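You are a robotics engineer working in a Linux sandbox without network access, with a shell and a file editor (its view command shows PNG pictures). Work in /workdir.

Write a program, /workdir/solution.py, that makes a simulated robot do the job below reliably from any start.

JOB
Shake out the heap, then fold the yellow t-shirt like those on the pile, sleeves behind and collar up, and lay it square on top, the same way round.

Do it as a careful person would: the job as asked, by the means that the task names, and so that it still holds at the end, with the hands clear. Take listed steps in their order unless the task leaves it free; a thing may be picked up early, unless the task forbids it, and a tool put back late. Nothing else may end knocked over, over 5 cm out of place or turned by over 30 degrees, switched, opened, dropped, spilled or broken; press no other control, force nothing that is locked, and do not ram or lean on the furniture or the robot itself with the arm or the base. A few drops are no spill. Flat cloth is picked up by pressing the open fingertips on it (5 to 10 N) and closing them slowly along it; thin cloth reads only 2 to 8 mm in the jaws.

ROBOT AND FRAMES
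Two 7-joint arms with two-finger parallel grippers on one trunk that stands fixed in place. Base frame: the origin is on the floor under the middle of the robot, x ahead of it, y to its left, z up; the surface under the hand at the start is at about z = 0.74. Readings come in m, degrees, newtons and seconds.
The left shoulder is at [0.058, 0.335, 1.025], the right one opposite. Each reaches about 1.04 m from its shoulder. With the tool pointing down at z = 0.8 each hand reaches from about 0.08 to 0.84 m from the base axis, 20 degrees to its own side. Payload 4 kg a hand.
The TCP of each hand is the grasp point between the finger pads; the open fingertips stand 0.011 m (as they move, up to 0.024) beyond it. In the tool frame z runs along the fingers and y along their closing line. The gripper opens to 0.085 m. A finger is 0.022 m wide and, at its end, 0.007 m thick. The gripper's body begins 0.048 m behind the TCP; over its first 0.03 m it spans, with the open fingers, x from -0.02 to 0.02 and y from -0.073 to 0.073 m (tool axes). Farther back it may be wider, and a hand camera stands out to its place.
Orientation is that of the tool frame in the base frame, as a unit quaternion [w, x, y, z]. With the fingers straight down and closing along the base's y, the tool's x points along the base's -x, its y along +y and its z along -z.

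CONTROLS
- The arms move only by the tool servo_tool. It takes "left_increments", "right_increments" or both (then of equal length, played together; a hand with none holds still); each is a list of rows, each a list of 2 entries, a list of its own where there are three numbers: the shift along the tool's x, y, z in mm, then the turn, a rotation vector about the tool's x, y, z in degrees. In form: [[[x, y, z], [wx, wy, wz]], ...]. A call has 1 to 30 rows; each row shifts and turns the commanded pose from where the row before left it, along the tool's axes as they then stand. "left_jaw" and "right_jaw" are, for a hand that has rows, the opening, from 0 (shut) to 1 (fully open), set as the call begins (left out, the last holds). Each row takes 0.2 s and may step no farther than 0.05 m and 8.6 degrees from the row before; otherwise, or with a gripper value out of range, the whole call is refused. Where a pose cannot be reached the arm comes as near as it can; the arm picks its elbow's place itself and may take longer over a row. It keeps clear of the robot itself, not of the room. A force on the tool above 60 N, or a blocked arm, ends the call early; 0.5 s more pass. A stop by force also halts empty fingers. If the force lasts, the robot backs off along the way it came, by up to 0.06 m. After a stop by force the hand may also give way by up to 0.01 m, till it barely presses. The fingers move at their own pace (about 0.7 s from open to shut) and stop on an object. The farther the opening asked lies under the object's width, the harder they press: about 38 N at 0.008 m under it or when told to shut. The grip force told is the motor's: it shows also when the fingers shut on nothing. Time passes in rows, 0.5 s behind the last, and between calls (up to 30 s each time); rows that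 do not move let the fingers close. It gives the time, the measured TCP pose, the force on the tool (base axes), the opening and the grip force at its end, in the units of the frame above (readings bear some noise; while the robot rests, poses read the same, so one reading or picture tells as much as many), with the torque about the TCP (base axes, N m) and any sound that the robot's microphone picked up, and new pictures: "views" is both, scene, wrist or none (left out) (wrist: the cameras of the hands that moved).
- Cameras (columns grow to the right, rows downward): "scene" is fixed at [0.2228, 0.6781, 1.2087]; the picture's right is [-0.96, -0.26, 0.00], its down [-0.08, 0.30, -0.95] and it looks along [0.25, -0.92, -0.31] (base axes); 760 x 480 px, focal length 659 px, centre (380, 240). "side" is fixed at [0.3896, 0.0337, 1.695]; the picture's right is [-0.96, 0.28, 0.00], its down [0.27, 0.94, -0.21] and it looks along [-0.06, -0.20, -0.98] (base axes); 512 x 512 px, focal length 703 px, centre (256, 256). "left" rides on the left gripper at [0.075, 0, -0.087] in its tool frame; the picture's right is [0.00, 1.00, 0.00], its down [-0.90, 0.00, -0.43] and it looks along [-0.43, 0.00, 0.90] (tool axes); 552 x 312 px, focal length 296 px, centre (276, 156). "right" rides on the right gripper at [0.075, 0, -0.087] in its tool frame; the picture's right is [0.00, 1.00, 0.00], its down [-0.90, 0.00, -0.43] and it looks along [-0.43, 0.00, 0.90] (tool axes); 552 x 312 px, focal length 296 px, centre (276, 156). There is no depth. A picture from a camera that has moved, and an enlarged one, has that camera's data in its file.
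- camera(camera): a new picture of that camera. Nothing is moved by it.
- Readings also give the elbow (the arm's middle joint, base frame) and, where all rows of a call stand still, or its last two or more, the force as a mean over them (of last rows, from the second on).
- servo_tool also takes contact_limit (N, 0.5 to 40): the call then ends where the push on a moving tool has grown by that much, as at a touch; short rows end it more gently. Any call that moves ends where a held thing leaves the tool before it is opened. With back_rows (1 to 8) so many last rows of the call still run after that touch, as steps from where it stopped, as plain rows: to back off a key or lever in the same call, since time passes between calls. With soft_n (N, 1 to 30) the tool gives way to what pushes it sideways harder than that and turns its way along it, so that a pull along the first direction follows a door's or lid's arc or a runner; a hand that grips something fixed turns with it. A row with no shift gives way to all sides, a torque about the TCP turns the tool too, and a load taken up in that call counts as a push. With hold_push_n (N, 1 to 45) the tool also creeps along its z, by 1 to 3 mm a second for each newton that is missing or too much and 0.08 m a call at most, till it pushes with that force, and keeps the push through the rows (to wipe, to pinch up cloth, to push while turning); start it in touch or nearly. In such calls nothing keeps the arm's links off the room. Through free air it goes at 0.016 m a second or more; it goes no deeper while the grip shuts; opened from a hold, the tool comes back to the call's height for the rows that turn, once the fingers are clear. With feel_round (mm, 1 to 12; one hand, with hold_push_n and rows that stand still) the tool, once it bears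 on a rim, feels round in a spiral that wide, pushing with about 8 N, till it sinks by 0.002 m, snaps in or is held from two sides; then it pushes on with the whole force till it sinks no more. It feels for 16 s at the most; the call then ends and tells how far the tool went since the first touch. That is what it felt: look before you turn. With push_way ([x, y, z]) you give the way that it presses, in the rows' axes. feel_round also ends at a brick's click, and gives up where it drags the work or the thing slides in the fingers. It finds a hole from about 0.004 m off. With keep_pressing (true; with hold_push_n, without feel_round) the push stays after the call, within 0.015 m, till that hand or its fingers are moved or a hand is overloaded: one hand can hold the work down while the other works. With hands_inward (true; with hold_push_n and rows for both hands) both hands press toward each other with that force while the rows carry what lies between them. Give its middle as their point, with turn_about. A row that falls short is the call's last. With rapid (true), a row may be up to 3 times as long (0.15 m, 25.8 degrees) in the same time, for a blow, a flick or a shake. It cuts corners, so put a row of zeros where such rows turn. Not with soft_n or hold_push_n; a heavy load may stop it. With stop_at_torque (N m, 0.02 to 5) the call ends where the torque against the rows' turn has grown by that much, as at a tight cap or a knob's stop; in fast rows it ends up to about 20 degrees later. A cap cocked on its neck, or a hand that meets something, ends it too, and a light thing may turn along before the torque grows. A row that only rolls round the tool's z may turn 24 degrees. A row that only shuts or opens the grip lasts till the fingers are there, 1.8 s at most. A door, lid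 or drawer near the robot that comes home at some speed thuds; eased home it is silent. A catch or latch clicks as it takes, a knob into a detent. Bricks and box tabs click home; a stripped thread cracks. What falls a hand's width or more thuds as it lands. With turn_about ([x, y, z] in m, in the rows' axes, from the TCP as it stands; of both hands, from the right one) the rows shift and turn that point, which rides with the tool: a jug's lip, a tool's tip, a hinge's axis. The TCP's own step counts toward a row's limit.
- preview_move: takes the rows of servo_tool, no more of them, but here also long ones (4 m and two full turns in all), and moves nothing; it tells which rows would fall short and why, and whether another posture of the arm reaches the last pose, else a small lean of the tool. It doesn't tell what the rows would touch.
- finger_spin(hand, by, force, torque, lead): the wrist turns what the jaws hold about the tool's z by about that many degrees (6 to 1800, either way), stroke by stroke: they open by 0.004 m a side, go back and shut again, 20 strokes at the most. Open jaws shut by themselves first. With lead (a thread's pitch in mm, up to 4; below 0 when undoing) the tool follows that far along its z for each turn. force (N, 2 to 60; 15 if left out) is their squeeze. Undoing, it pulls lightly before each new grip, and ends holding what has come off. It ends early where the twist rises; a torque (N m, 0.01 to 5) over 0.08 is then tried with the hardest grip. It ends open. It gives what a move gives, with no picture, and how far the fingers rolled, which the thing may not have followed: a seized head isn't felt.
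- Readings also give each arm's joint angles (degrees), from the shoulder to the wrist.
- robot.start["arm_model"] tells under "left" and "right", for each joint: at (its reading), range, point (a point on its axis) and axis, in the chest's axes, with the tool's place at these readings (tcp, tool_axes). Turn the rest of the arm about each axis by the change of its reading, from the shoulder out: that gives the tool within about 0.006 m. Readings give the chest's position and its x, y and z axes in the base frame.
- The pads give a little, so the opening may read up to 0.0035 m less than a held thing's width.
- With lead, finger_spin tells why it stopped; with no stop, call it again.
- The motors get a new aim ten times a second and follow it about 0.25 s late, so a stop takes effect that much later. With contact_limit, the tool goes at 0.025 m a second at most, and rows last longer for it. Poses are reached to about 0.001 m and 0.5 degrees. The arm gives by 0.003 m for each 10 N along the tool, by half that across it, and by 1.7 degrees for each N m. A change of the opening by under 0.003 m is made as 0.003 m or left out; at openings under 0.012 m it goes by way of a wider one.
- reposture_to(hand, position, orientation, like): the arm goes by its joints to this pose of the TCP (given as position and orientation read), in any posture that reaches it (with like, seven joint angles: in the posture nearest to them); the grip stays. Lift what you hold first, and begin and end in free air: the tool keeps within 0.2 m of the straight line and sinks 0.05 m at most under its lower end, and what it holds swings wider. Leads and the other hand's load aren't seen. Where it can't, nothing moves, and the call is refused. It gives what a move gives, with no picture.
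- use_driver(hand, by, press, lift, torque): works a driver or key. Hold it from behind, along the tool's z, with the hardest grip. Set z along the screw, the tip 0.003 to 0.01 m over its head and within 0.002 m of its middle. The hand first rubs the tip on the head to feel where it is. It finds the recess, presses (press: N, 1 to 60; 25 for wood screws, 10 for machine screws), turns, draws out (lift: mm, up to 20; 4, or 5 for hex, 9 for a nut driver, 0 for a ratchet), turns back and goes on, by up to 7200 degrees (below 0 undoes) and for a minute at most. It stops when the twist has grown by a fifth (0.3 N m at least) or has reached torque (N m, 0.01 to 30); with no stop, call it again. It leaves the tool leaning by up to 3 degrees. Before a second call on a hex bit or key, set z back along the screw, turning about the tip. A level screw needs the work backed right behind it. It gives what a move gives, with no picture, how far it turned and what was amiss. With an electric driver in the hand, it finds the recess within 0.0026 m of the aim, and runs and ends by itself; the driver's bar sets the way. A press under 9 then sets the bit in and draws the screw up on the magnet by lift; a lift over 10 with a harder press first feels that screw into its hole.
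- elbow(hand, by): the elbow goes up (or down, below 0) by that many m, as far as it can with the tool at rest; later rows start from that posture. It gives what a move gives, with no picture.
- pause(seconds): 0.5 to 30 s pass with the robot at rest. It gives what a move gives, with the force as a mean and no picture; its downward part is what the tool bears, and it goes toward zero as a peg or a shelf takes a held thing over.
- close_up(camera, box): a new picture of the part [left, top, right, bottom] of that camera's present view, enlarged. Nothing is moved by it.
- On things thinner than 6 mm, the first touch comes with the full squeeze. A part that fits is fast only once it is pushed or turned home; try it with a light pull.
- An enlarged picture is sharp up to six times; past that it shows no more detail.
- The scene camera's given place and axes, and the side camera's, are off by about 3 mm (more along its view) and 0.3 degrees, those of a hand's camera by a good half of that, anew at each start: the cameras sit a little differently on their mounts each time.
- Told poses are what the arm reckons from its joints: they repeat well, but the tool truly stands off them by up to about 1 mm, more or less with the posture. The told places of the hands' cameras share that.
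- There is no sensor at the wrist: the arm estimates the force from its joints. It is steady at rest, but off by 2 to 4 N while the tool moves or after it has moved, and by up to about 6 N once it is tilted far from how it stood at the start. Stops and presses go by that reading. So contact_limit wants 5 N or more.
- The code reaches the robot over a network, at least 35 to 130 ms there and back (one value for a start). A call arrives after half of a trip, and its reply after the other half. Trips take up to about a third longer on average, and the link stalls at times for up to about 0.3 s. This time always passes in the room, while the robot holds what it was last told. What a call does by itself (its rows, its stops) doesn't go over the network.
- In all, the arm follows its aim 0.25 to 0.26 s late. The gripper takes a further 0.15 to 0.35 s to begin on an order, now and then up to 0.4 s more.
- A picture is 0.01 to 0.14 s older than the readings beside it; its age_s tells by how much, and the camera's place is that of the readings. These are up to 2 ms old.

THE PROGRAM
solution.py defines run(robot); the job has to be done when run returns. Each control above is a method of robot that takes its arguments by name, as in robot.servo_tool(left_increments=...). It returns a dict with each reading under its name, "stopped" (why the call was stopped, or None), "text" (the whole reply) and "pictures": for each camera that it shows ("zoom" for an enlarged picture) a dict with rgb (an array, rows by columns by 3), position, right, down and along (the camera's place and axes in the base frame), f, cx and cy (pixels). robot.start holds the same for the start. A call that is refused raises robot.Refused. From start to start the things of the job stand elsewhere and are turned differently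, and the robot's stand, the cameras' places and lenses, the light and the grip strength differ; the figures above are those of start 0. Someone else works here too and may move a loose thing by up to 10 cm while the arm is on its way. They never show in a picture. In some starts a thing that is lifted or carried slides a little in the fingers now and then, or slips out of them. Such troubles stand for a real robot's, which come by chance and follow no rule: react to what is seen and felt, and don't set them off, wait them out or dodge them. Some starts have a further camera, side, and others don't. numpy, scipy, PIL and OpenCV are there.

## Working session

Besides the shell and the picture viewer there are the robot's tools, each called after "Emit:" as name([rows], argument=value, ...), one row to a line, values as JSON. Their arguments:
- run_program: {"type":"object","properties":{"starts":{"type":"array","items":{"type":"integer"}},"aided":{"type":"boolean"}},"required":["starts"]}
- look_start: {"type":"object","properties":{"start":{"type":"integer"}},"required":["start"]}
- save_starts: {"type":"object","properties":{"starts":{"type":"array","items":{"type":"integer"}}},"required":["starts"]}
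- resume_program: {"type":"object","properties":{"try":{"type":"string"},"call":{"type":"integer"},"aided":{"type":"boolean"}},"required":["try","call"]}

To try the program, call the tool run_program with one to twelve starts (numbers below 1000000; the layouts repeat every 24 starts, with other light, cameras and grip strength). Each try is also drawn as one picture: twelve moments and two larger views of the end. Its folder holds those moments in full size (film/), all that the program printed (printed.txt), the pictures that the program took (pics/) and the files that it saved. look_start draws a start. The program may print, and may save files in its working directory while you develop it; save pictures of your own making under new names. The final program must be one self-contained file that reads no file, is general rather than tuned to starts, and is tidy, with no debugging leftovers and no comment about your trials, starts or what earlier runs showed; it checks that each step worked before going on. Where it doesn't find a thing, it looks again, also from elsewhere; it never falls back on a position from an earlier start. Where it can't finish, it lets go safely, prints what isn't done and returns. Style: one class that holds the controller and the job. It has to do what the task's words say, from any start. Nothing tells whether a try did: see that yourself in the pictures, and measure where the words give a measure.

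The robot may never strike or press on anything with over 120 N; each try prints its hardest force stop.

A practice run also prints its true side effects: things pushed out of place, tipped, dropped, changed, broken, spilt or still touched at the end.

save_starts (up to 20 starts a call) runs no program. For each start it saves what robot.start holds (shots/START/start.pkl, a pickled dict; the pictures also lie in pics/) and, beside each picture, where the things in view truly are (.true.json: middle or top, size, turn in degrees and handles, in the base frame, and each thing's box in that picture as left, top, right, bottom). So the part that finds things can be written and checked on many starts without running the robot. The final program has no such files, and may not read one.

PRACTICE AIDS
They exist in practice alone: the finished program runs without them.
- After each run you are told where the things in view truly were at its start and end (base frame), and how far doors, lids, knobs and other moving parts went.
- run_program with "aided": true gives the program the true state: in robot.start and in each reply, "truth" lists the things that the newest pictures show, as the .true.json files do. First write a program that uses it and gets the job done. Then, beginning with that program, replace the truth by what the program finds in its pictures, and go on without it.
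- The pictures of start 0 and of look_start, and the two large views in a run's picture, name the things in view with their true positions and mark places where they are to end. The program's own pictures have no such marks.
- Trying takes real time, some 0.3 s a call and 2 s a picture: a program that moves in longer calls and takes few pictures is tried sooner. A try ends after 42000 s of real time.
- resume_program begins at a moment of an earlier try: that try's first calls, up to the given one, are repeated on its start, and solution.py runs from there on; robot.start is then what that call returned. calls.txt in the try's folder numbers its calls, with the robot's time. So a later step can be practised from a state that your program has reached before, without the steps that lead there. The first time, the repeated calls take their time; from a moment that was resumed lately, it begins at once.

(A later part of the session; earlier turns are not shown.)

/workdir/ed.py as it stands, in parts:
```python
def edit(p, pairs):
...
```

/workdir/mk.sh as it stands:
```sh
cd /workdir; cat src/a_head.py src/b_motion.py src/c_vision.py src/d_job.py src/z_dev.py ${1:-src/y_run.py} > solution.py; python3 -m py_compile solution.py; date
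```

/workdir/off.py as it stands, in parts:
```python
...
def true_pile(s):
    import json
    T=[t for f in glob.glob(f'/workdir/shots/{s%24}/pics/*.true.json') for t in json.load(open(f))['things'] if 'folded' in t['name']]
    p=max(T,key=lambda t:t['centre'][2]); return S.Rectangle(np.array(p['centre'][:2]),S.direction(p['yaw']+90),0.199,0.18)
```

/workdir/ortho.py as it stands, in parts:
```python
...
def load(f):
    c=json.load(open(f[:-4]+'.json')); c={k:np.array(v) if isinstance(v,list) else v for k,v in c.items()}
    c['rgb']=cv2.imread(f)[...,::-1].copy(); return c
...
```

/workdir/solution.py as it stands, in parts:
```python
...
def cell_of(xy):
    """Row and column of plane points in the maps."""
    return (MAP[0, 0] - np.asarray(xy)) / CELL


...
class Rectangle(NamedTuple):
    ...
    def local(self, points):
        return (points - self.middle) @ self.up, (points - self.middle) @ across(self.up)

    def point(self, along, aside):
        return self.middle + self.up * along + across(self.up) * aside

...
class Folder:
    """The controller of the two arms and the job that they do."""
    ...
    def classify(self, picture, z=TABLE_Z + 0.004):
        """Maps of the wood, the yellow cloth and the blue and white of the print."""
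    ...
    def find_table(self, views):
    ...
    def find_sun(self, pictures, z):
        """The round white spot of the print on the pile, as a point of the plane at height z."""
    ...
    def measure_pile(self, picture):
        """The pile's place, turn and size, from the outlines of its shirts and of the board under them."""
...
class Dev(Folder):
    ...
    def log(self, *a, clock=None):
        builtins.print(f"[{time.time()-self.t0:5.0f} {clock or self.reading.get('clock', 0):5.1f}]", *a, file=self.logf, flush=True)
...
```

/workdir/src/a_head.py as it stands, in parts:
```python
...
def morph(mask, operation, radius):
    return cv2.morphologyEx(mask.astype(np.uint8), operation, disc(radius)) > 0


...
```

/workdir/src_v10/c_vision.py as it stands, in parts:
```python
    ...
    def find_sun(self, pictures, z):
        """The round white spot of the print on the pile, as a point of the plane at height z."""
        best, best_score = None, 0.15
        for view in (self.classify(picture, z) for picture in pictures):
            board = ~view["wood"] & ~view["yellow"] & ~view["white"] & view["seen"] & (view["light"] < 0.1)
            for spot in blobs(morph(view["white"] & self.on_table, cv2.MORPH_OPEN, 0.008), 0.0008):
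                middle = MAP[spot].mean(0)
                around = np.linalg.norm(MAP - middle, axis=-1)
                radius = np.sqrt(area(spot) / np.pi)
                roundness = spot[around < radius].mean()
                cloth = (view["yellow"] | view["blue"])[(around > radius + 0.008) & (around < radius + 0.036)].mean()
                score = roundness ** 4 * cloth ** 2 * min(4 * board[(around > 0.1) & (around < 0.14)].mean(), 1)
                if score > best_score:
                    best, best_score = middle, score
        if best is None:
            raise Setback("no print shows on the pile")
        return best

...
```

```bash
cd /workdir; cat runs/019_start21/log.txt | cut -c1-260; ls runs/019_start21/pics; cat ortho.py | head -40
```

```text
[    0   0.0] NOTE variant {'attempts': 1, 'CREASE_BITE': 0.038, 'relay': [(0.048, 25)]}
[   21   8.3] #1 reposture_to rows=0 {'hand': 'right'} 
[   39  16.4] #2 reposture_to rows=0 {'hand': 'left'} 
[   42  17.1] #3 servo_tool rows=1 {'views': 'wrist'} | l 0.4197 0.2800 1.3297 E -0.03 0.30 1.43 F 0.3 1.3 -2.3 w 85.3 | r 0.4202 -0.2799 1.3296 E -0.03 -0.31 1.43 F 1.1 2.0 -4.9 w 85.3 
[   49  19.9] #4 servo_tool rows=4 {'rapid': True} | l 0.3606 0.3301 1.0843 E 0.05 0.33 1.45 F 0.1 0.0 0.0 w 85.3 | r 0.4292 -0.4652 1.1727 E 0.03 -0.32 1.45 F -1.4 1.9 -2.5 w 85.3 
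[   53  21.4] #5 servo_tool rows=1 {'views': 'wrist'} | r 0.4285 -0.4663 1.1726 E 0.03 -0.32 1.45 F -0.4 1.8 -4.0 w 85.3 
[   57  23.3] #6 servo_tool rows=2 {'rapid': True} | l 0.3610 0.3304 1.0845 E 0.05 0.33 1.45 F -0.1 0.0 -0.6 w 85.3 | r 0.4292 -0.3072 1.1715 E -0.00 -0.32 1.44 F -1.6 0.5 -2.9 w 85.3 
[   61  24.8] #7 servo_tool rows=1 {'views': 'wrist'} | r 0.4289 -0.3058 1.1717 E -0.00 -0.32 1.44 F -1.5 -0.2 -1.4 w 85.3 
[   70  28.8] #8 reposture_to rows=0 {'hand': 'left'} 
[   76  31.2] #9 reposture_to rows=0 {'hand': 'right'} 
[   80  32.8] #10 servo_tool rows=1 {'views': 'wrist'} | l 0.4202 0.1299 1.3297 E 0.05 0.34 1.45 F 0.1 0.7 -1.4 w 85.3 | r 0.4200 -0.4299 1.3296 E -0.02 -0.34 1.44 F 0.0 2.4 -3.4 w 85.3 
[   92  37.0] #11 reposture_to rows=0 {'hand': 'right'} 
[  104  40.8] #12 reposture_to rows=0 {'hand': 'left'} 
[  108  41.5] #13 servo_tool rows=1 {'views': 'wrist'} | l 0.4202 0.4303 1.3299 E -0.02 0.34 1.44 F 0.7 1.8 -1.7 w 85.3 | r 0.4200 -0.1300 1.3295 E 0.05 -0.34 1.45 F -1.0 1.4 -2.2 w 85.3 
[  116  44.7] #14 servo_tool rows=4 {'rapid': True} | l 0.3614 0.3293 1.0833 E 0.05 0.34 1.45 F 1.7 -0.5 0.1 w 85.3 | r 0.4332 -0.4648 1.1710 E 0.03 -0.33 1.45 F 1.7 0.9 -2.4 w 85.3 
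[  122  46.2] #15 servo_tool rows=1 {'views': 'wrist'} | r 0.4329 -0.4658 1.1712 E 0.03 -0.33 1.45 F 1.0 1.5 -2.0 w 85.3 
[  127  48.1] #16 servo_tool rows=2 {'rapid': True} | l 0.3615 0.3292 1.0833 E 0.05 0.34 1.45 F 1.5 -0.5 0.2 w 85.3 | r 0.4323 -0.3063 1.1718 E 0.00 -0.33 1.44 F -1.8 0.9 -3.6 w 85.3 
[  132  49.6] #17 servo_tool rows=1 {'views': 'wrist'} | r 0.4323 -0.3063 1.1717 E 0.00 -0.33 1.44 F -1.8 1.0 -3.6 w 85.3 
[  132  49.6] Traceback (most recent call last):
  File "solution.py", line 1329, in dev_run
    d.work(V.get("attempts", 3))
    ~~~~~~^^^^^^^^^^^^^^^^^^^^^^
  File "solution.py", line 1164, in work
    self.survey()
    ~~~~~~~~~~~^^
  File "solution.py", line 637, in survey
    raise GiveUp("the table with the pile of folded shirts is not to be seen")
<run_path>.GiveUp: the table with the pile of folded shirts is not to be seen

000_left.json
000_left.png
000_right.json
000_right.png
000_scene.json
000_scene.png
000_side.json
000_side.png
005_left.json
005_left.png
005_right.json
005_right.png
007_right.json
007_right.png
010_right.json
010_right.png
014_left.json
014_left.png
014_right.json
014_right.png
018_left.json
018_left.png
018_right.json
018_right.png
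021_right.json
021_right.png
023_right.json
023_right.png
import numpy as np, cv2, json, sys
def load(f):
    c=json.load(open(f[:-4]+'.json')); c={k:np.array(v) if isinstance(v,list) else v for k,v in c.items()}
    c['rgb']=cv2.imread(f)[...,::-1].copy(); return c
def proj(c,P):
    d=P-c['position']; w=d@c['along']; w=np.where(w>1e-3,w,np.nan)
    return np.stack([c['cx']+c['f']*(d@c['right'])/w,c['cy']+c['f']*(d@c['down'])/w],-1)
def ortho(c,x0=0.95,x1=0.15,y0=0.7,y1=-0.6,res=0.002,z=0.742):
    X,Y=np.meshgrid(np.arange(x0,x1,-res),np.arange(y0,y1,-res),indexing='ij')
    uv=np.nan_to_num(proj(c,np.stack([X,Y,X*0+z],-1)),nan=-9).astype(np.float32)-0.5
    return cv2.remap(c['rgb'],uv[...,0],uv[...,1],cv2.INTER_LINEAR)
```

```bash
cd /workdir; cat > t17.py <<'E'
import numpy as np, cv2, traceback
from ortho import load
import solution as S
d='runs/019_start21/pics/'
f=S.Folder.__new__(S.Folder)
P=[load(d+'005_left.png'),load(d+'005_right.png')]
f.find_table([f.classify(p) for p in P]); print(f.near,f.far,f.left_end,f.right_end)
print(f.find_sun(P,0.78))
ims=[]
for n in ('007','010','021','023'):
    p=load(d+n+'_right.png')
    try: print(n,f.find_sun([p],0.78))
    except Exception as e: print(n,e)
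    v=f.classify(p,0.78); im=v['image'][...,::-1].copy(); m=np.zeros_like(im)
    m[v['wood']]=(40,80,120); m[v['yellow']]=(0,220,220); m[v['blue']]=(255,0,0); m[v['white']]=(255,255,255)
    r,c=S.cell_of([0.512,-0.292]).astype(int)
    ims.append(np.vstack([im[r-110:r+110,c-110:c+110],m[r-110:r+110,c-110:c+110]]))
    f.pile_top=0.789
    try: f.measure_pile(p); print(f.pile)
    except Exception as e: print('measure',e)
cv2.imwrite('v/m.png',cv2.resize(np.hstack(ims),None,fx=1.5,fy=1.5))
E
python3 t17.py
```

```text
0.2139999999999993 0.7859999999999998 0.5339999999999996 -0.5320000000000014
[ 0.47819947 -0.30592819]
007 no print shows on the pile
measure no print shows on the pile
010 [ 0.47849326 -0.30619137]
Rectangle(middle=array([ 0.51340507, -0.28750032]), up=array([0.8657168 , 0.50053414]), length=np.float64(0.18580266408622043), width=np.float64(0.17444379342401561))
021 [ 0.47735211 -0.30523688]
Rectangle(middle=array([ 0.51284023, -0.28781538]), up=array([0.86529158, 0.50126887]), length=np.float64(0.185990800040145), width=np.float64(0.17199067824050784))
023 no print shows on the pile
Rectangle(middle=array([ 0.51339341, -0.28737726]), up=array([0.86706665, 0.49819216]), length=np.float64(0.18607676447341578), width=np.float64(0.17442540931167522))
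```

View /workdir/v/m.png

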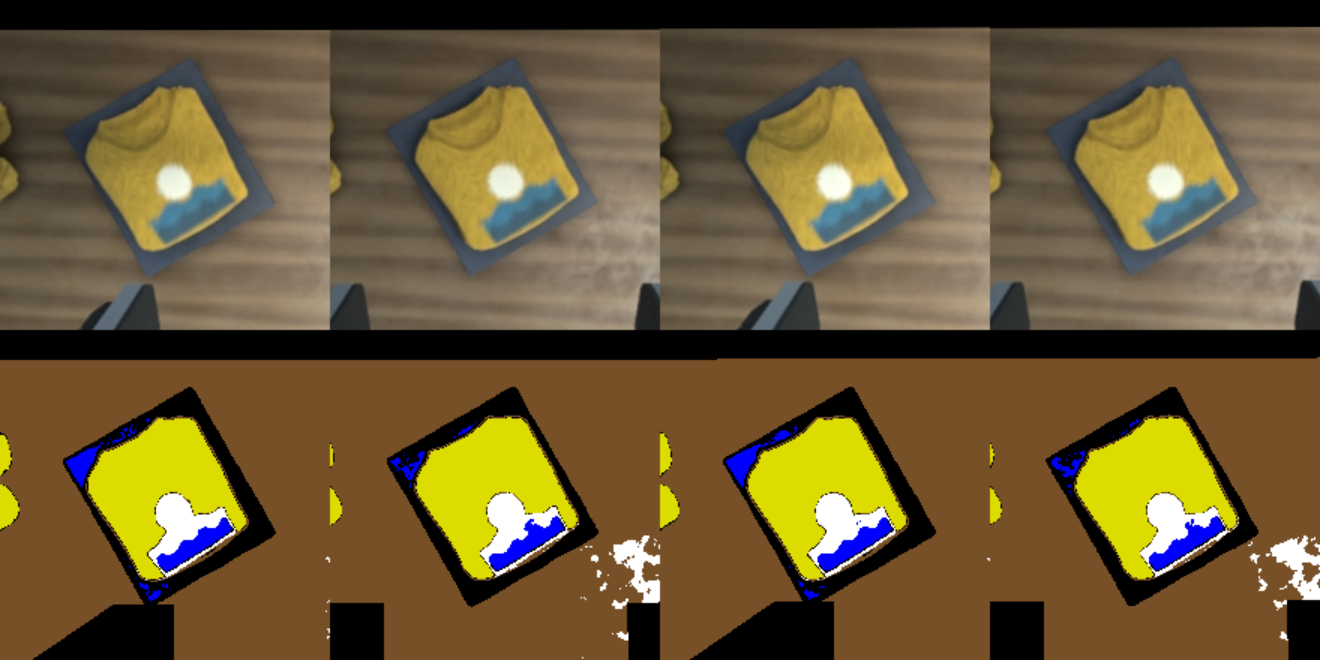

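```bash
cd /workdir; cat > t18.py <<'E'
import numpy as np, cv2, glob, os
from ortho import load
import solution as S, off
seen=set()
for run in sorted(os.listdir('runs'),reverse=True):
    s=int(run.split('start')[1]) if 'start' in run else None
    if s is None or s in seen or int(run[:3])<8: continue
    ps=sorted(glob.glob(f'runs/{run}/pics/010_*.png'))
    ps=[p for p in ps if 'left' in p or 'right' in p]
    if not ps: continue
    seen.add(s)
    f=S.Folder.__new__(S.Folder); p=load(ps[0]); v=f.classify(p,0.789)
    pile=off.true_pile(s); al,asd=pile.local(S.MAP)
    inside=(abs(al)<0.09)&(abs(asd)<0.07)
    L=v['light']; cl=np.median(L[v['yellow']&inside])
    if not (inside&v['white']).any(): print(run,'none'); continue
    sun=np.linalg.norm(S.MAP-pile.point(-0.038,0),axis=-1)
    rest=inside&(sun>0.032)&~v['yellow']
    im=np.log(v['image'].astype(float)+2)
    B=im[...,2]; 
    print(run, f"cloth {cl:.2f} sun {np.median(L[sun<0.012])-cl:.2f} rim max {np.percentile(L[rest],99)-cl:.2f} | rgb sun {np.median(v['image'][sun<0.012],axis=0)} cloth {np.median(v['image'][v['yellow']&inside],axis=0)} blue {np.median(v['image'][v['blue']&inside],axis=0)} wood {np.median(v['image'][v['wood']],axis=0)}")
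E
python3 t18.py
```

```text
019_start8 cloth 0.59 sun 0.48 rim max 0.27 | rgb sun [190. 191. 178.] cloth [143. 117.  48.] blue [ 56.  86. 101.] wood [79. 66. 51.]
019_start6 cloth 0.60 sun 0.46 rim max 0.20 | rgb sun [204. 217. 210.] cloth [155. 136.  58.] blue [ 58.  92. 112.] wood [83. 74. 60.]
019_start5 cloth 0.55 sun 0.34 rim max 0.26 | rgb sun [255. 255. 254.] cloth [221. 181.  77.] blue [ 91. 135. 156.] wood [129. 105.  81.]
019_start23 cloth 0.61 sun 0.47 rim max 0.28 | rgb sun [234. 233. 213.] cloth [178. 145.  58.] blue [ 68.5 102.  117. ] wood [98. 82. 63.]
019_start21 cloth 0.61 sun 0.50 rim max 0.35 | rgb sun [240. 245. 225.] cloth [177. 149.  60.] blue [ 73. 114. 131.] wood [99. 87. 69.]
019_start20 cloth 0.61 sun 0.44 rim max 0.22 | rgb sun [204.  216.  217.5] cloth [157. 138.  62.] blue [ 57.  91. 117.] wood [81. 72. 60.]
019_start2 cloth 0.60 sun 0.45 rim max 0.22 | rgb sun [249. 251. 234.] cloth [191. 158.  66.] blue [ 76. 115. 133.] wood [103.  86.  67.]
019_start16 cloth 0.62 sun 0.43 rim max 0.27 | rgb sun [204.  217.  210.5] cloth [158. 140.  61.] blue [ 58.  97. 119.] wood [85. 77. 61.]
019_start15 cloth 0.60 sun 0.46 rim max 0.33 | rgb sun [228. 222. 202.] cloth [175. 140.  55.] blue [ 68.  99. 111.] wood [95. 76. 56.]
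019_start14 cloth 0.56 sun 0.49 rim max 0.23 | rgb sun [206. 214. 206.] cloth [154. 130.  56.] blue [ 61.  94. 112.] wood [87. 75. 59.]
019_start10 cloth 0.52 sun 0.50 rim max 0.39 | rgb sun [204. 196. 171.] cloth [152. 118.  45.] blue [59.  85.5 93.5] wood [85. 70. 53.]
019_start1 cloth 0.55 sun 0.45 rim max 0.27 | rgb sun [245. 242. 222.] cloth [187. 153.  61.] blue [ 75.  111.5 125. ] wood [96. 79. 60.]
018_start9 cloth 0.60 sun 0.47 rim max 0.36 | rgb sun [225. 229. 217.] cloth [169. 142.  59.] blue [ 65. 102. 121.] wood [91. 78. 61.]
018_start7 cloth 0.58 sun 0.40 rim max 0.13 | rgb sun [223. 220. 206.] cloth [180. 147.  60.] blue [ 68. 102. 118.] wood [100.  82.  64.]
018_start3 cloth 0.60 sun 0.46 rim max 0.31 | rgb sun [206. 227. 223.] cloth [157. 143.  63.] blue [ 59. 101. 126.] wood [84. 78. 64.]
018_start22 cloth 0.61 sun 0.46 rim max 0.28 | rgb sun [240. 224. 201.] cloth [183. 141.  55.] blue [ 71. 102. 114.] wood [97. 76. 56.]
018_start19 cloth 0.58 sun 0.42 rim max 0.28 | rgb sun [249. 255. 246.] cloth [194. 167.  72.] blue [ 74. 118. 141.] wood [107.  94.  76.]
018_start12 cloth 0.62 sun 0.45 rim max 0.34 | rgb sun [217. 218. 212.] cloth [166. 138.  60.] blue [ 63.  98. 120.] wood [87. 73. 59.]
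018_start0 cloth 0.58 sun 0.46 rim max 0.30 | rgb sun [204. 211. 203.] cloth [157. 133.  57.] blue [ 56.   91.  110.5] wood [82. 72. 58.]
017_start4 cloth 0.50 sun 0.53 rim max 0.27 | rgb sun [169. 180. 172.] cloth [121. 105.  44.] blue [49. 80. 96.] wood [68. 61. 49.]
015_start17 cloth 0.64 sun 0.44 rim max 0.35 | rgb sun [208. 219. 206.] cloth [160. 140.  58.] blue [ 60.  98. 115.] wood [83. 74. 58.]
015_start11 cloth 0.49 sun 0.50 rim max 0.24 | rgb sun [219.  224.  220.5] cloth [162. 135.  60.] blue [ 65.  100.5 125. ] wood [97. 83. 71.]
```

```bash
cd /workdir; python3 - <<'E'
from ed import edit
edit('src/c_vision.py',[('morph(view["white"] & self.on_table, cv2.MORPH_OPEN, 0.008), 0.0008)','morph(view["white"] & (view["light"] > 0.62) & self.on_table, cv2.MORPH_OPEN, 0.008), 0.0008)')])
E
sh mk.sh; python3 t17.py; cat ba.py; cat fw.py; cat po.py; N=1 python3 ba.py '019_*'
```

```text
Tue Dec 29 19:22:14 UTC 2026
0.2139999999999993 0.7859999999999998 0.5339999999999996 -0.5320000000000014
[ 0.48940668 -0.30550491]
007 [ 0.4885575  -0.30340741]
Rectangle(middle=array([ 0.51258735, -0.28753803]), up=array([0.8662641 , 0.49958633]), length=np.float64(0.18617962429343593), width=np.float64(0.1719706178802658))
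010 [ 0.48945597 -0.30594912]
Rectangle(middle=array([ 0.51340507, -0.28750032]), up=array([0.8657168 , 0.50053414]), length=np.float64(0.1858026640858994), width=np.float64(0.17444379342403638))
021 [ 0.48881008 -0.30373256]
Rectangle(middle=array([ 0.51284017, -0.28781487]), up=array([0.86529159, 0.50126886]), length=np.float64(0.1859908010548594), width=np.float64(0.1719906781346262))
023 [ 0.48930966 -0.30569625]
Rectangle(middle=array([ 0.51339341, -0.28737726]), up=array([0.86706665, 0.49819216]), length=np.float64(0.18607676447412236), width=np.float64(0.17442540931162603))
"""strip, packet, end side by side: ba.py glob..."""
import sys,glob,re,cv2,numpy as np
cells=[]; import os; N=int(os.environ.get('N',1))
def crop(f,h,w=190,ht=230,sc=0.85):
    i=cv2.imread(f); M=cv2.getRotationMatrix2D((270.,270.),-h,sc); M[:,2]+=np.array([w/2,ht/2])-270
    o=cv2.warpAffine(i,M,(w,ht),flags=cv2.INTER_AREA); return np.clip(o*min(2.0,215/np.percentile(o[...,2],97)),0,255).astype(np.uint8)
for g in sys.argv[1:]:
  for d in sorted(glob.glob('runs/'+g)):
    k=None; row=[]; strip=None
    for l in open(d+'/log.txt'):
        m=re.search(r'TRUTH (\d+) ',l)
        if m: k=int(m.group(1))
        m=re.search(r'strip R\(\[.*?\] (\S+) L(\S+) W(\S+)\)',l)
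        if m: strip=(k,float(m.group(1)),m.group(3))
        m=re.search(r'NOTE packet fit R\(\[.*?\] (\S+) L(\S+) W(\S+)\)',l)
        if m and strip:
            row=[crop(f'{d}/s{strip[0]:02d}.png',strip[1]+180*0,130,230,.54),crop(f'{d}/s{k:02d}.png',float(m.group(1)))]
            e=[f for f in sorted(glob.glob(d+'/s*_end.png')) if int(f[-10:-8])>k]
            row+=[crop(e[i],0,220,230,.47) if len(e)>i else np.zeros((230,220,3),np.uint8) for i in range(N)]
            o=np.hstack(row); cv2.putText(o,f"{d[5:].replace('start','')} sW{strip[2]} L{m.group(2)} W{m.group(3)}",(2,11),0,.42,(255,255,255),1); cells.append(o); strip=None
cols=4-N; cells+=[cells[0]*0]*(-len(cells)%cols)
cv2.imwrite('v/m.png',np.vstack([np.hstack(cells[i:i+cols]) for i in range(0,len(cells),cols)]))
"""flare vs crease grips: fw.py glob..."""
import sys,glob,re,cv2,numpy as np
def ext(f):
    im=cv2.GaussianBlur(cv2.imread(f),(0,0),1.5).astype(np.float32)+2; l=np.log(im); y=l[...,1]-l[...,0]
    yc=np.median(y[150:220,200:340]); yw=np.median(np.r_[y[:30].ravel(),y[-30:].ravel()]); m=(y>(yc+yw)/2).astype(np.uint8)
    m=cv2.morphologyEx(m,cv2.MORPH_OPEN,np.ones((5,5))); out=[]
    for r0,r1 in((100,280),(370,430)):
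        xs=np.nonzero(m[r0:r1].any(0))[0]; out+=[(270-xs.min())/1.8,(xs.max()-270)/1.8] if len(xs) else [0,0]
    return out
for g in sys.argv[1:]:
  for d in sorted(glob.glob('runs/'+g)):
    st=0; ends=sorted(glob.glob(d+'/s*_end.png')); tag=''; n=0
    for l in open(d+'/log.txt'):
        m=re.search(r'strip R\(\[.*?\] (\S+) L(\S+) W(\S+)\)',l)
        if m: sw=m.group(3)
        m=re.search(r'NOTE packet R\(\[.*?\] (\S+) L(\S+) W(\S+)\)',l)
        if m: st=1; tag=f'sW{sw} pW{m.group(3)}'; held=''
        m=re.search(r'NOTE relay (.*)',l)
        if m: st=1; tag='   relay '+m.group(1)[:40]; held=''
        m=re.search(r'NOTE held (\[.*\])',l)
        if m and st==1: held=' '.join(f'{1e3*x:.1f}' for x in eval(m.group(1)))
        m=re.search(r'NOTE square (\w+) sun \[\s*(\S+)\s+(\S+)\s*\] turn (\S+) waves (\S+) over (\S+)',l)
        if (m or 'square: no' in l) and st and n<len(ends):
            e=ext(ends[n]); n+=1; st=0
            print(d[5:].replace('start','').ljust(7),tag.ljust(30),'grips',held.ljust(8),'top L%3.0f R%3.0f low L%3.0f R%3.0f'%tuple(e),*( (m.group(1)[0],'sun %3.0f %3.0f turn %3.0f over %2.0f'%(1e3*float(m.group(2)),1e3*float(m.group(3)),float(m.group(4)),1e3*float(m.group(6)))) if m else ()))
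"""print offset on table vs. end"""
import sys,glob,re,cv2,numpy as np
import solution as S
for g in sys.argv[1:]:
  for d in sorted(glob.glob('runs/'+g)):
    out=None
    for l in open(d+'/log.txt'):
        m=re.search(r'TRUTH (\d+) (.*)',l)
        if m: k=int(m.group(1)); T=eval(m.group(2))
        m=re.search(r'strip R\(\[\s*(\S+)\s+(\S+)\s*\] (\S+) L(\S+) W(\S+)\)',l)
        if m:
            x,y,h,L,W=map(float,m.groups()); R=S.Rectangle(np.array([x,y]),S.direction(h),L,W); sn=-R.local(np.array(T['neck'][:2]))[1]; sh=h
        m=re.search(r'NOTE packet R\(\[\s*(\S+)\s+(\S+)\s*\] (\S+) L(\S+) W(\S+)\)',l)
        if m:
            x,y,h,L,W=map(float,m.groups()); R=S.Rectangle(np.array([x,y]),S.direction(h),L,W)
            try: z=np.load(f'{d}/s{k:02d}.npz')
            except: continue
            a,b=R.local(S.MAP[S.morph(z['blue'],cv2.MORPH_OPEN,.004)]); bs=np.arange(b.min()+.012,b.max()-.012,.004); lo=[a[abs(b-c)<.003].min() for c in bs]
            out=f"{d[5:].replace('start','').ljust(7)} stripN {sn*1e3:3.0f} crease-strip {(h-sh)%360-180:4.0f} | waves aside {(b.max()+b.min())*500:3.0f} turn {-np.degrees(np.polyfit(bs,lo,1)[0]):3.0f} low {(np.mean(lo)+L/2)*1e3:3.0f} N {R.local(np.array(T['neck'][:2]))[1]*1e3:3.0f}"
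        m=re.search(r'NOTE square (\w+) sun \[\s*(\S+)\s+(\S+)\s*\] turn (\S+) waves (\S+) over (\S+)',l)
        if m and out: print(out,'| end sun %3.0f %3.0f turn %3.0f over %2.0f'%(1e3*float(m.group(2)),1e3*float(m.group(3)),float(m.group(4)),1e3*float(m.group(6)))); out=None
```

View /workdir/v/m.png

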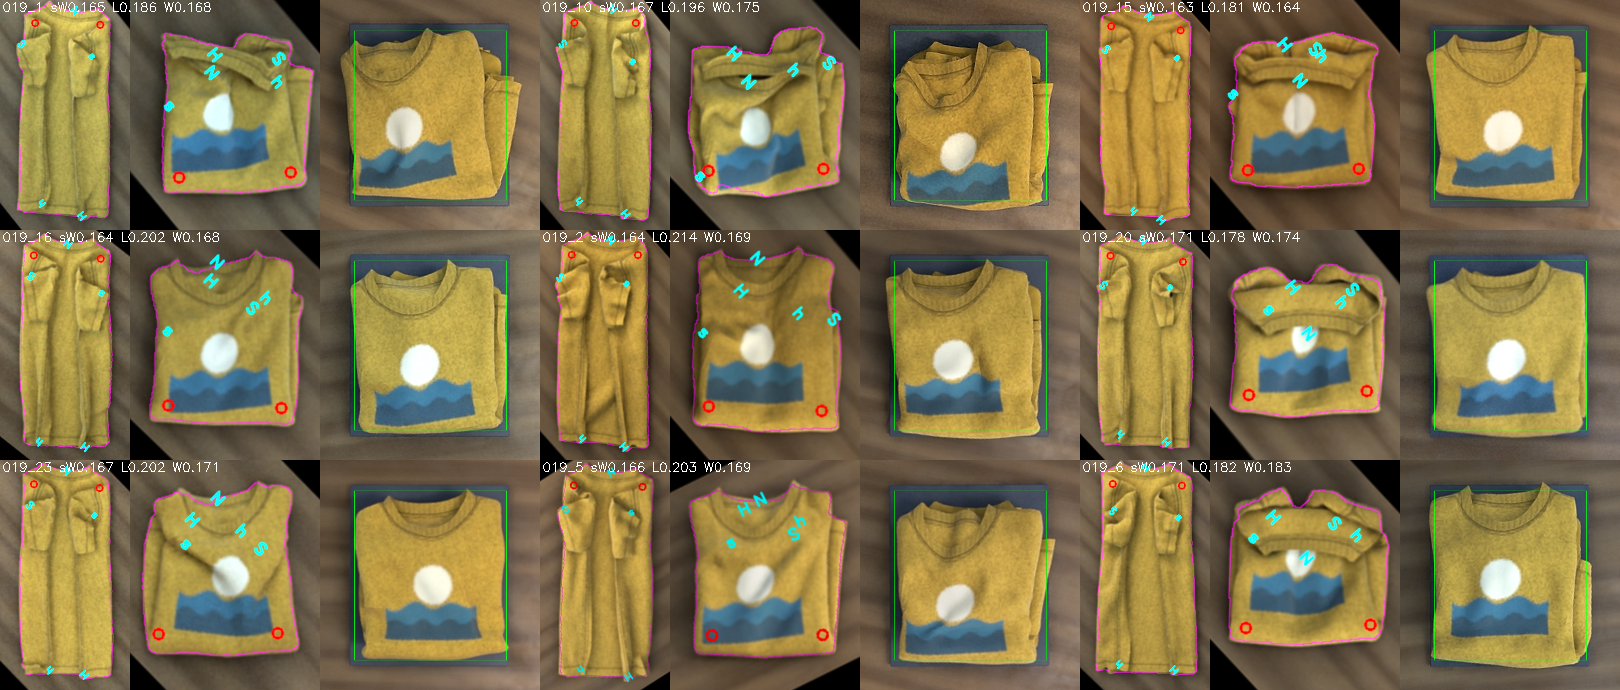

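```bash
cd /workdir; python3 po.py '018_*' '019_*'; cat hs.py; python3 hs.py '018_*' '019_*'; cat cr.py; python3 cr.py '019_*'
```

```text
018_0   stripN   4 crease-strip    3 | waves aside   6 turn   2 low  13 N  -4 | end sun   4  11 turn   0 over 40
018_10  stripN  -7 crease-strip    2 | waves aside  -3 turn   1 low  29 N -15 | end sun  24   6 turn   4 over 56
018_12  stripN  -1 crease-strip    6 | waves aside  -8 turn   5 low  15 N -24 | end sun   8   2 turn   8 over 32
018_14  stripN   2 crease-strip    9 | waves aside  18 turn  16 low  13 N  -3 | end sun   2  18 turn   3 over 25
018_15  stripN  -6 crease-strip   -3 | waves aside -11 turn  11 low  11 N  -5 | end sun   2   2 turn  10 over 44
018_22  stripN  13 crease-strip    3 | waves aside   7 turn   6 low  20 N   6 | end sun   8  18 turn   5 over 37
018_3   stripN  -2 crease-strip    3 | waves aside   3 turn   6 low  15 N -10 | end sun   3   5 turn   7 over 12
018_4   stripN  12 crease-strip    3 | waves aside  11 turn  -1 low  20 N   3 | end sun   3  14 turn   4 over 46
018_5   stripN  10 crease-strip    5 | waves aside  14 turn   6 low  21 N   7 | end sun   5  20 turn   5 over 18
018_7   stripN   5 crease-strip   -1 | waves aside   0 turn   5 low  24 N  -9 | end sun   9  15 turn   7 over 17
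019_1   stripN  20 crease-strip    2 | waves aside  17 turn   4 low  28 N  23 | end sun  16  34 turn   9 over 19
019_10  stripN  13 crease-strip   -3 | waves aside   6 turn  16 low  14 N  18 | end sun -12  19 turn   7 over 19
019_15  stripN   7 crease-strip    2 | waves aside   4 turn   6 low  21 N   3 | end sun  13  13 turn   8 over 10
019_16  stripN   4 crease-strip    4 | waves aside   7 turn   7 low  16 N  15 | end sun   7  16 turn   6 over 10
019_2   stripN  15 crease-strip   -2 | waves aside  12 turn   0 low  33 N  16 | end sun  13  23 turn   4 over 16
019_20  stripN  -3 crease-strip    5 | waves aside   4 turn   6 low  30 N  -2 | end sun  13   9 turn   4 over 15
019_23  stripN   3 crease-strip   -0 | waves aside  -6 turn  -4 low  25 N  -0 | end sun  19   1 turn   0 over  5
019_5   stripN   9 crease-strip    6 | waves aside  18 turn   6 low  19 N   8 | end sun  -2  21 turn   0 over 11
019_6   stripN  -3 crease-strip    5 | waves aside  12 turn  -2 low  37 N  -1 | end sun  23  15 turn   0 over 16
"""half fold skew: hs.py glob"""
import sys,glob,re,numpy as np,cv2
import solution as S
P=r' R\(\[\s*(\S+)\s+(\S+)\s*\] (\S+) L(\S+) W(\S+)\)'
def R(m): x,y,h,l,w=map(float,m.groups()); return S.Rectangle(np.array([x,y]),S.direction(h),l,w)
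rows=[]
for g in sys.argv[1:]:
  for d in sorted(glob.glob('runs/'+g)):
    st=None; draw=0; pin=None
    for l in open(d+'/log.txt'):
        m=re.search(r'TRUTH (\d+) (.*)',l)
        if m: k=int(m.group(1)); T=eval(m.group(2))
        m=re.search('NOTE hem'+P,l)
        if m: hem=R(m)
        m=re.search('NOTE flat'+P,l)
        if m: dh=S.heading(R(m).up)-S.heading(hem.up)
        m=re.search('NOTE side'+P,l)
        if m: fr=R(m)
        m=re.search('strip'+P,l)
        if m: st=R(m); ks=k; pin=None; N=st.local(np.array(T['neck'][:2]))[1]
        m=re.search(r'NOTE draw (\S+)',l)
        if m: draw=float(m.group(1))
        if 'PINCH' in l and st and pin is None: pin=sorted((st.local(np.array(v[0]))[::-1] for v in eval(l.split('PINCH')[1]).values()),reverse=True)
        m=re.search('NOTE packet'+P,l)
        if m and len(pin)==2:
            p=R(m); z=np.load(f'{d}/s{ks:02d}.npz')['shirt']; a,b=st.local(S.MAP[z]); top=st.length/2
            mid=lambda at:(b[abs(a-at)<.006].max()+b[abs(a-at)<.006].min())*500
            sh=[a[abs(b-N-s*.062)<.003].max() for s in (1,-1)]; hm=[a[abs(b-s*.06)<.01].min() for s in (1,-1)]
            z=np.load(f'{d}/s{k:02d}.npz'); A,B=p.local(S.MAP[S.morph(z['blue'],cv2.MORPH_OPEN,.004)]); bs=np.arange(B.min()+.012,B.max()-.012,.004); lo=[A[abs(B-c)<.003].min() for c in bs]
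            cs=(S.heading(p.up)-S.heading(st.up))%360-180; wt=-np.degrees(np.polyfit(bs,lo,1)[0])
            H=np.mean([p.local(np.array(c[:2]))[1] for c in T['own_corners'][:2]])*1e3
            v=[dh,S.heading(st.up)-S.heading(fr.up),draw*100,(pin[0][1]-pin[1][1])*1e3,(sh[0]-sh[1])*1e3,(hm[0]-hm[1])*1e3,(pin[0][0]+pin[1][0])*500,N*1e3,mid(top-.045),mid(0),mid(.03-top),cs,wt,(B.max()+B.min())*500,H]
            rows.append(v); print(d[5:].replace('start','').ljust(7),'%4.0f'%S.heading(st.up),' '.join('%5.1f'%x for x in v))
names='dh fit draw dpin dsh dhem pinmid N mtop mmid mhem cs wt wav H'.split(); print(' '*12,' '.join(n.rjust(5)[:5] for n in names)); X=np.array(rows); print('mean'.ljust(12),' '.join('%5.1f'%x for x in X.mean(0)))
C=np.corrcoef(X.T)
for i in (-4,-3,-2,-1): print(('corr '+names[i]).ljust(12),' '.join('%5.2f'%x for x in C[i]))
018_0   -133   2.4   0.0   6.0   3.9   6.4   8.8   0.4  -3.9   2.0   0.0   1.2   2.6   2.2   6.3  -5.7
018_10  -135   0.9   1.3  10.0   8.0   5.9   0.2  -0.6   6.8  -1.7   0.0  -1.8   2.3   1.1  -3.3 -11.4
018_12  -133   1.3   1.3  10.0  10.2  17.1   1.5   4.3   0.5   4.3  -2.0   4.6   5.5   4.8  -8.3  -7.2
018_14   162   1.3  -0.9  12.0   7.5  15.7  -1.4   1.8  -1.7   2.1  -0.6  -2.9   9.2  16.4  18.2  16.0
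018_15  -131   3.7   1.8  12.0  12.5  11.9   5.9  -0.8   5.8  -0.7   0.2   1.2  -3.3  11.2 -10.8  -1.1
018_22  -128   2.1   2.0  12.0   1.1  11.5  15.2  -3.2 -13.0  -8.1   0.4   5.6   2.8   5.9   7.3  -1.4
018_3   -142   2.2   1.1  12.0  11.1   7.2   1.9   0.1   2.4  -3.6   0.9   0.1   3.2   6.0   3.1 -18.8
018_4   -140   0.7  -0.6  12.0  -3.4   8.5   5.9  -0.1 -12.4  -3.0   0.1   4.1   2.7  -1.2  11.4  -2.3
018_5    146   1.5   0.0  12.0  -0.8   8.1   1.4   1.4 -10.2   3.3  -0.3  -1.1   4.7   5.8  13.9  -8.7
018_7   -142   0.0   1.1  12.0   0.8   4.4   1.3  -0.1  -4.9  -3.1  -0.2   0.2  -0.6   5.1   0.1  -7.2
019_1   -129   3.0   1.5   6.0   2.4  20.3   8.8  -5.5 -19.9  -5.4   0.2   1.6   1.5   3.7  16.6 -19.2
019_10  -129   2.9   2.7  10.0   0.2  20.9  15.3   0.5 -12.8   0.4  -0.3   1.5  -3.4  16.2   6.4  -1.3
019_15  -132   2.1   0.6  12.0   6.7  12.8   5.9  -1.4  -7.3  -1.7  -0.2  -3.8   1.7   6.1   3.6  -3.0
019_16  -142   1.6   1.5  12.0   7.5   9.9   2.7  -2.2  -4.0  -2.2  -0.3  -1.4   4.2   6.8   7.1 -11.9
019_2   -131   0.8   3.1  12.0   0.3  10.7  12.4  -3.1 -15.1  -3.1   0.2  -1.3  -2.5   0.0  12.5  -1.6
019_20  -133   1.6   0.7  10.0  12.0   8.0   6.2  -1.6   3.4  -1.3   0.0   0.9   4.7   5.7   4.2 -15.0
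019_23  -134   1.2  -0.1  10.0   7.7  11.2   5.5  -2.5  -2.8  -2.7  -0.7  -3.9  -0.2  -4.2  -5.9   0.7
019_5    148   0.7   0.4  12.0   2.7   9.8  -2.0  -3.8  -9.5  -3.9  -1.9   3.3   6.4   6.2  17.8  -6.7
019_6   -136   1.8  -0.7   4.0   2.9   5.2   3.7  -0.0   2.9  -0.5   0.7   0.3   4.6  -1.6  12.0 -11.4
                dh   fit  draw  dpin   dsh  dhem pinmi     N  mtop  mmid  mhem    cs    wt   wav     H
mean           1.7   0.9  10.4   4.9  10.8   5.2  -0.9  -5.0  -1.5  -0.2   0.4   2.4   5.1   5.9  -6.2
corr cs      -0.31 -0.64 -0.04  0.15 -0.13 -0.61  0.25  0.20  0.25 -0.34  0.06  1.00  0.07  0.42  0.01
corr wt       0.39  0.22  0.35  0.19  0.50  0.01  0.26  0.01  0.25 -0.16  0.04  0.07  1.00  0.10  0.35
corr wav     -0.15 -0.25 -0.11 -0.59  0.09  0.02 -0.31 -0.60 -0.15  0.06  0.04  0.42  0.10  1.00  0.06
corr H       -0.12 -0.18  0.35 -0.13  0.26  0.07  0.25 -0.08  0.23 -0.25 -0.18  0.01  0.35  0.06  1.00
"""where side creases land: cr.py glob"""
import sys,glob,re,numpy as np,cv2
import solution as S
P=r' R\(\[\s*(\S+)\s+(\S+)\s*\] (\S+) L(\S+) W(\S+)\)'
def R(m): x,y,h,l,w=map(float,m.groups()); return S.Rectangle(np.array([x,y]),S.direction(h),l,w)
for g in sys.argv[1:]:
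  for d in sorted(glob.glob('runs/'+g)):
    fr=None; side=1; pin=[]; out=''
    for l in open(d+'/log.txt'):
        m=re.search(r'TRUTH (\d+) (.*)',l)
        if m: k=int(m.group(1)); T=eval(m.group(2))
        m=re.search('NOTE hem'+P,l)
        if m: hem=R(m)
        m=re.search('NOTE flat'+P,l)
        if m:
            fr=R(m); side=1; pin=[]; k0=k; z=np.load(f'{d}/s{k:02d}.npz')['shirt']; a,b=fr.local(S.MAP[z])
            out=f"{d[5:].replace('start','').ljust(7)} dh{S.heading(fr.up)-S.heading(hem.up):4.1f} N{fr.local(np.array(T['neck'][:2]))[1]*1e3:3.0f} mid{(b[abs(a)<.01].max()+b[abs(a)<.01].min())*500:3.0f}"
        if 'PINCH' in l and fr: pin.append(eval(l.split('PINCH')[1]))
        m=re.search('NOTE side'+P,l)
        if m and fr:
            z=np.load(f'{d}/s{k:02d}.npz')['shirt']; a,b=fr.local(S.MAP[z])
            e=[(side*b[abs(a-at)<.004]).max()*1e3 for at in (fr.length/2-.04,fr.length/2-.09,fr.length/2-.15,0,-.15)]
            p=max(((*fr.local(np.array(v[0])),h,v[2]) for h,v in pin[0].items()))
            out+=f" | {len(pin)}{p[2]} at{side*p[1]*1e3:4.0f} edge "+' '.join('%3.0f'%x for x in e)+f" N{fr.local(np.array(T['neck'][:2]))[1]*1e3:3.0f}"
            fr=R(m); out+=f">{fr.local(np.array(T['neck'][:2]))[1]*1e3:3.0f}"
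            if side<0: print(out); fr=None
            side=-1; pin=[]
019_1   dh 3.0 N -8 mid -6 | 1r at 146 edge  86 102  92  94  95 N -8>-10 | 1r at 168 edge  72  76  76  81  89 N -7> -8
019_10  dh 2.9 N -5 mid -8 | 1r at 143 edge  86 100  89  90  93 N -5> -6 | 1r at 169 edge  65  76  80  85  92 N -1> -0
019_15  dh 2.1 N -5 mid -7 | 1r at 149 edge  83  87  81  82  76 N -4> -5 | 1r at 159 edge  86  85  86  86  89 N -8> -7
019_16  dh 1.6 N  1 mid -4 | 1r at 155 edge  85  87  88  89  83 N  3>  1 | 1r at 154 edge  77  77  83  87  88 N  2>  1
019_2   dh 0.8 N -5 mid -8 | 1r at 143 edge  88  97  88  90  85 N -2> -4 | 1r at 182 edge  82  85  86  88  95 N-13> -2
019_20  dh 1.6 N  1 mid -6 | 1r at 148 edge  83  89  86  88  88 N  2>  0 | 1r at 164 edge  91  92  91  94  93 N  0>  1
019_23  dh 1.2 N -2 mid -5 | 1r at 154 edge  78  82  85  88  90 N  0> -1 | 1r at 162 edge  81  84  84  88  95 N -1> -2
019_5   dh 0.7 N -5 mid -6 | 1l at 143 edge  86 100  87  91  97 N -0> -4 | 1l at 165 edge  82  82  81  86  84 N -5> -3
019_6   dh 1.8 N  2 mid -5 | 1r at 150 edge  81  83  86  93 104 N  3>  3 | 1r at 157 edge  83  81  83  86  91 N  3> -0
```

```bash
cd /workdir; cat sf.py; python3 sf.py 3 019_start1 019_start10 019_start5 019_start2 019_start23 019_start14
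```

```text
"""flat, side 1, side 2: sf.py n run..."""
import re,glob,cv2,sys,numpy as np
cells=[]; n=int(sys.argv[1])
for d in sys.argv[2:]:
    d='runs/'+d; k=None; row=[]; h=None
    for l in open(d+'/log.txt'):
        m=re.search(r'TRUTH (\d+) ',l)
        if m: k=int(m.group(1))
        m=re.search(r'NOTE flat R\(\[.*?\] (\S+) ',l)
        if m: h=float(m.group(1)); k0=k
    for j in range(n):
        i=cv2.imread(f'{d}/s{k0+j:02d}.png')
        if i is None: i=np.ones((540,540,3),np.uint8)
        M=cv2.getRotationMatrix2D((270.,270.),-h,0.62); M[:,2]+=np.array([150,140])-270
        o=cv2.warpAffine(i,M,(290,280),flags=cv2.INTER_AREA); o=np.clip(o*min(2.0,215/np.percentile(o[...,2],97)),0,255).astype(np.uint8)
        cv2.putText(o,f'{d[5:]} {h}',(2,11),0,.42,(255,255,255),1); row.append(o)
    cells.append(np.hstack(row))
c=6//n; cells+=[cells[0]*0]*(-len(cells)%c)
cv2.imwrite('v/m.png',np.vstack([np.hstack(cells[i:i+c]) for i in range(0,len(cells),c)]))
```

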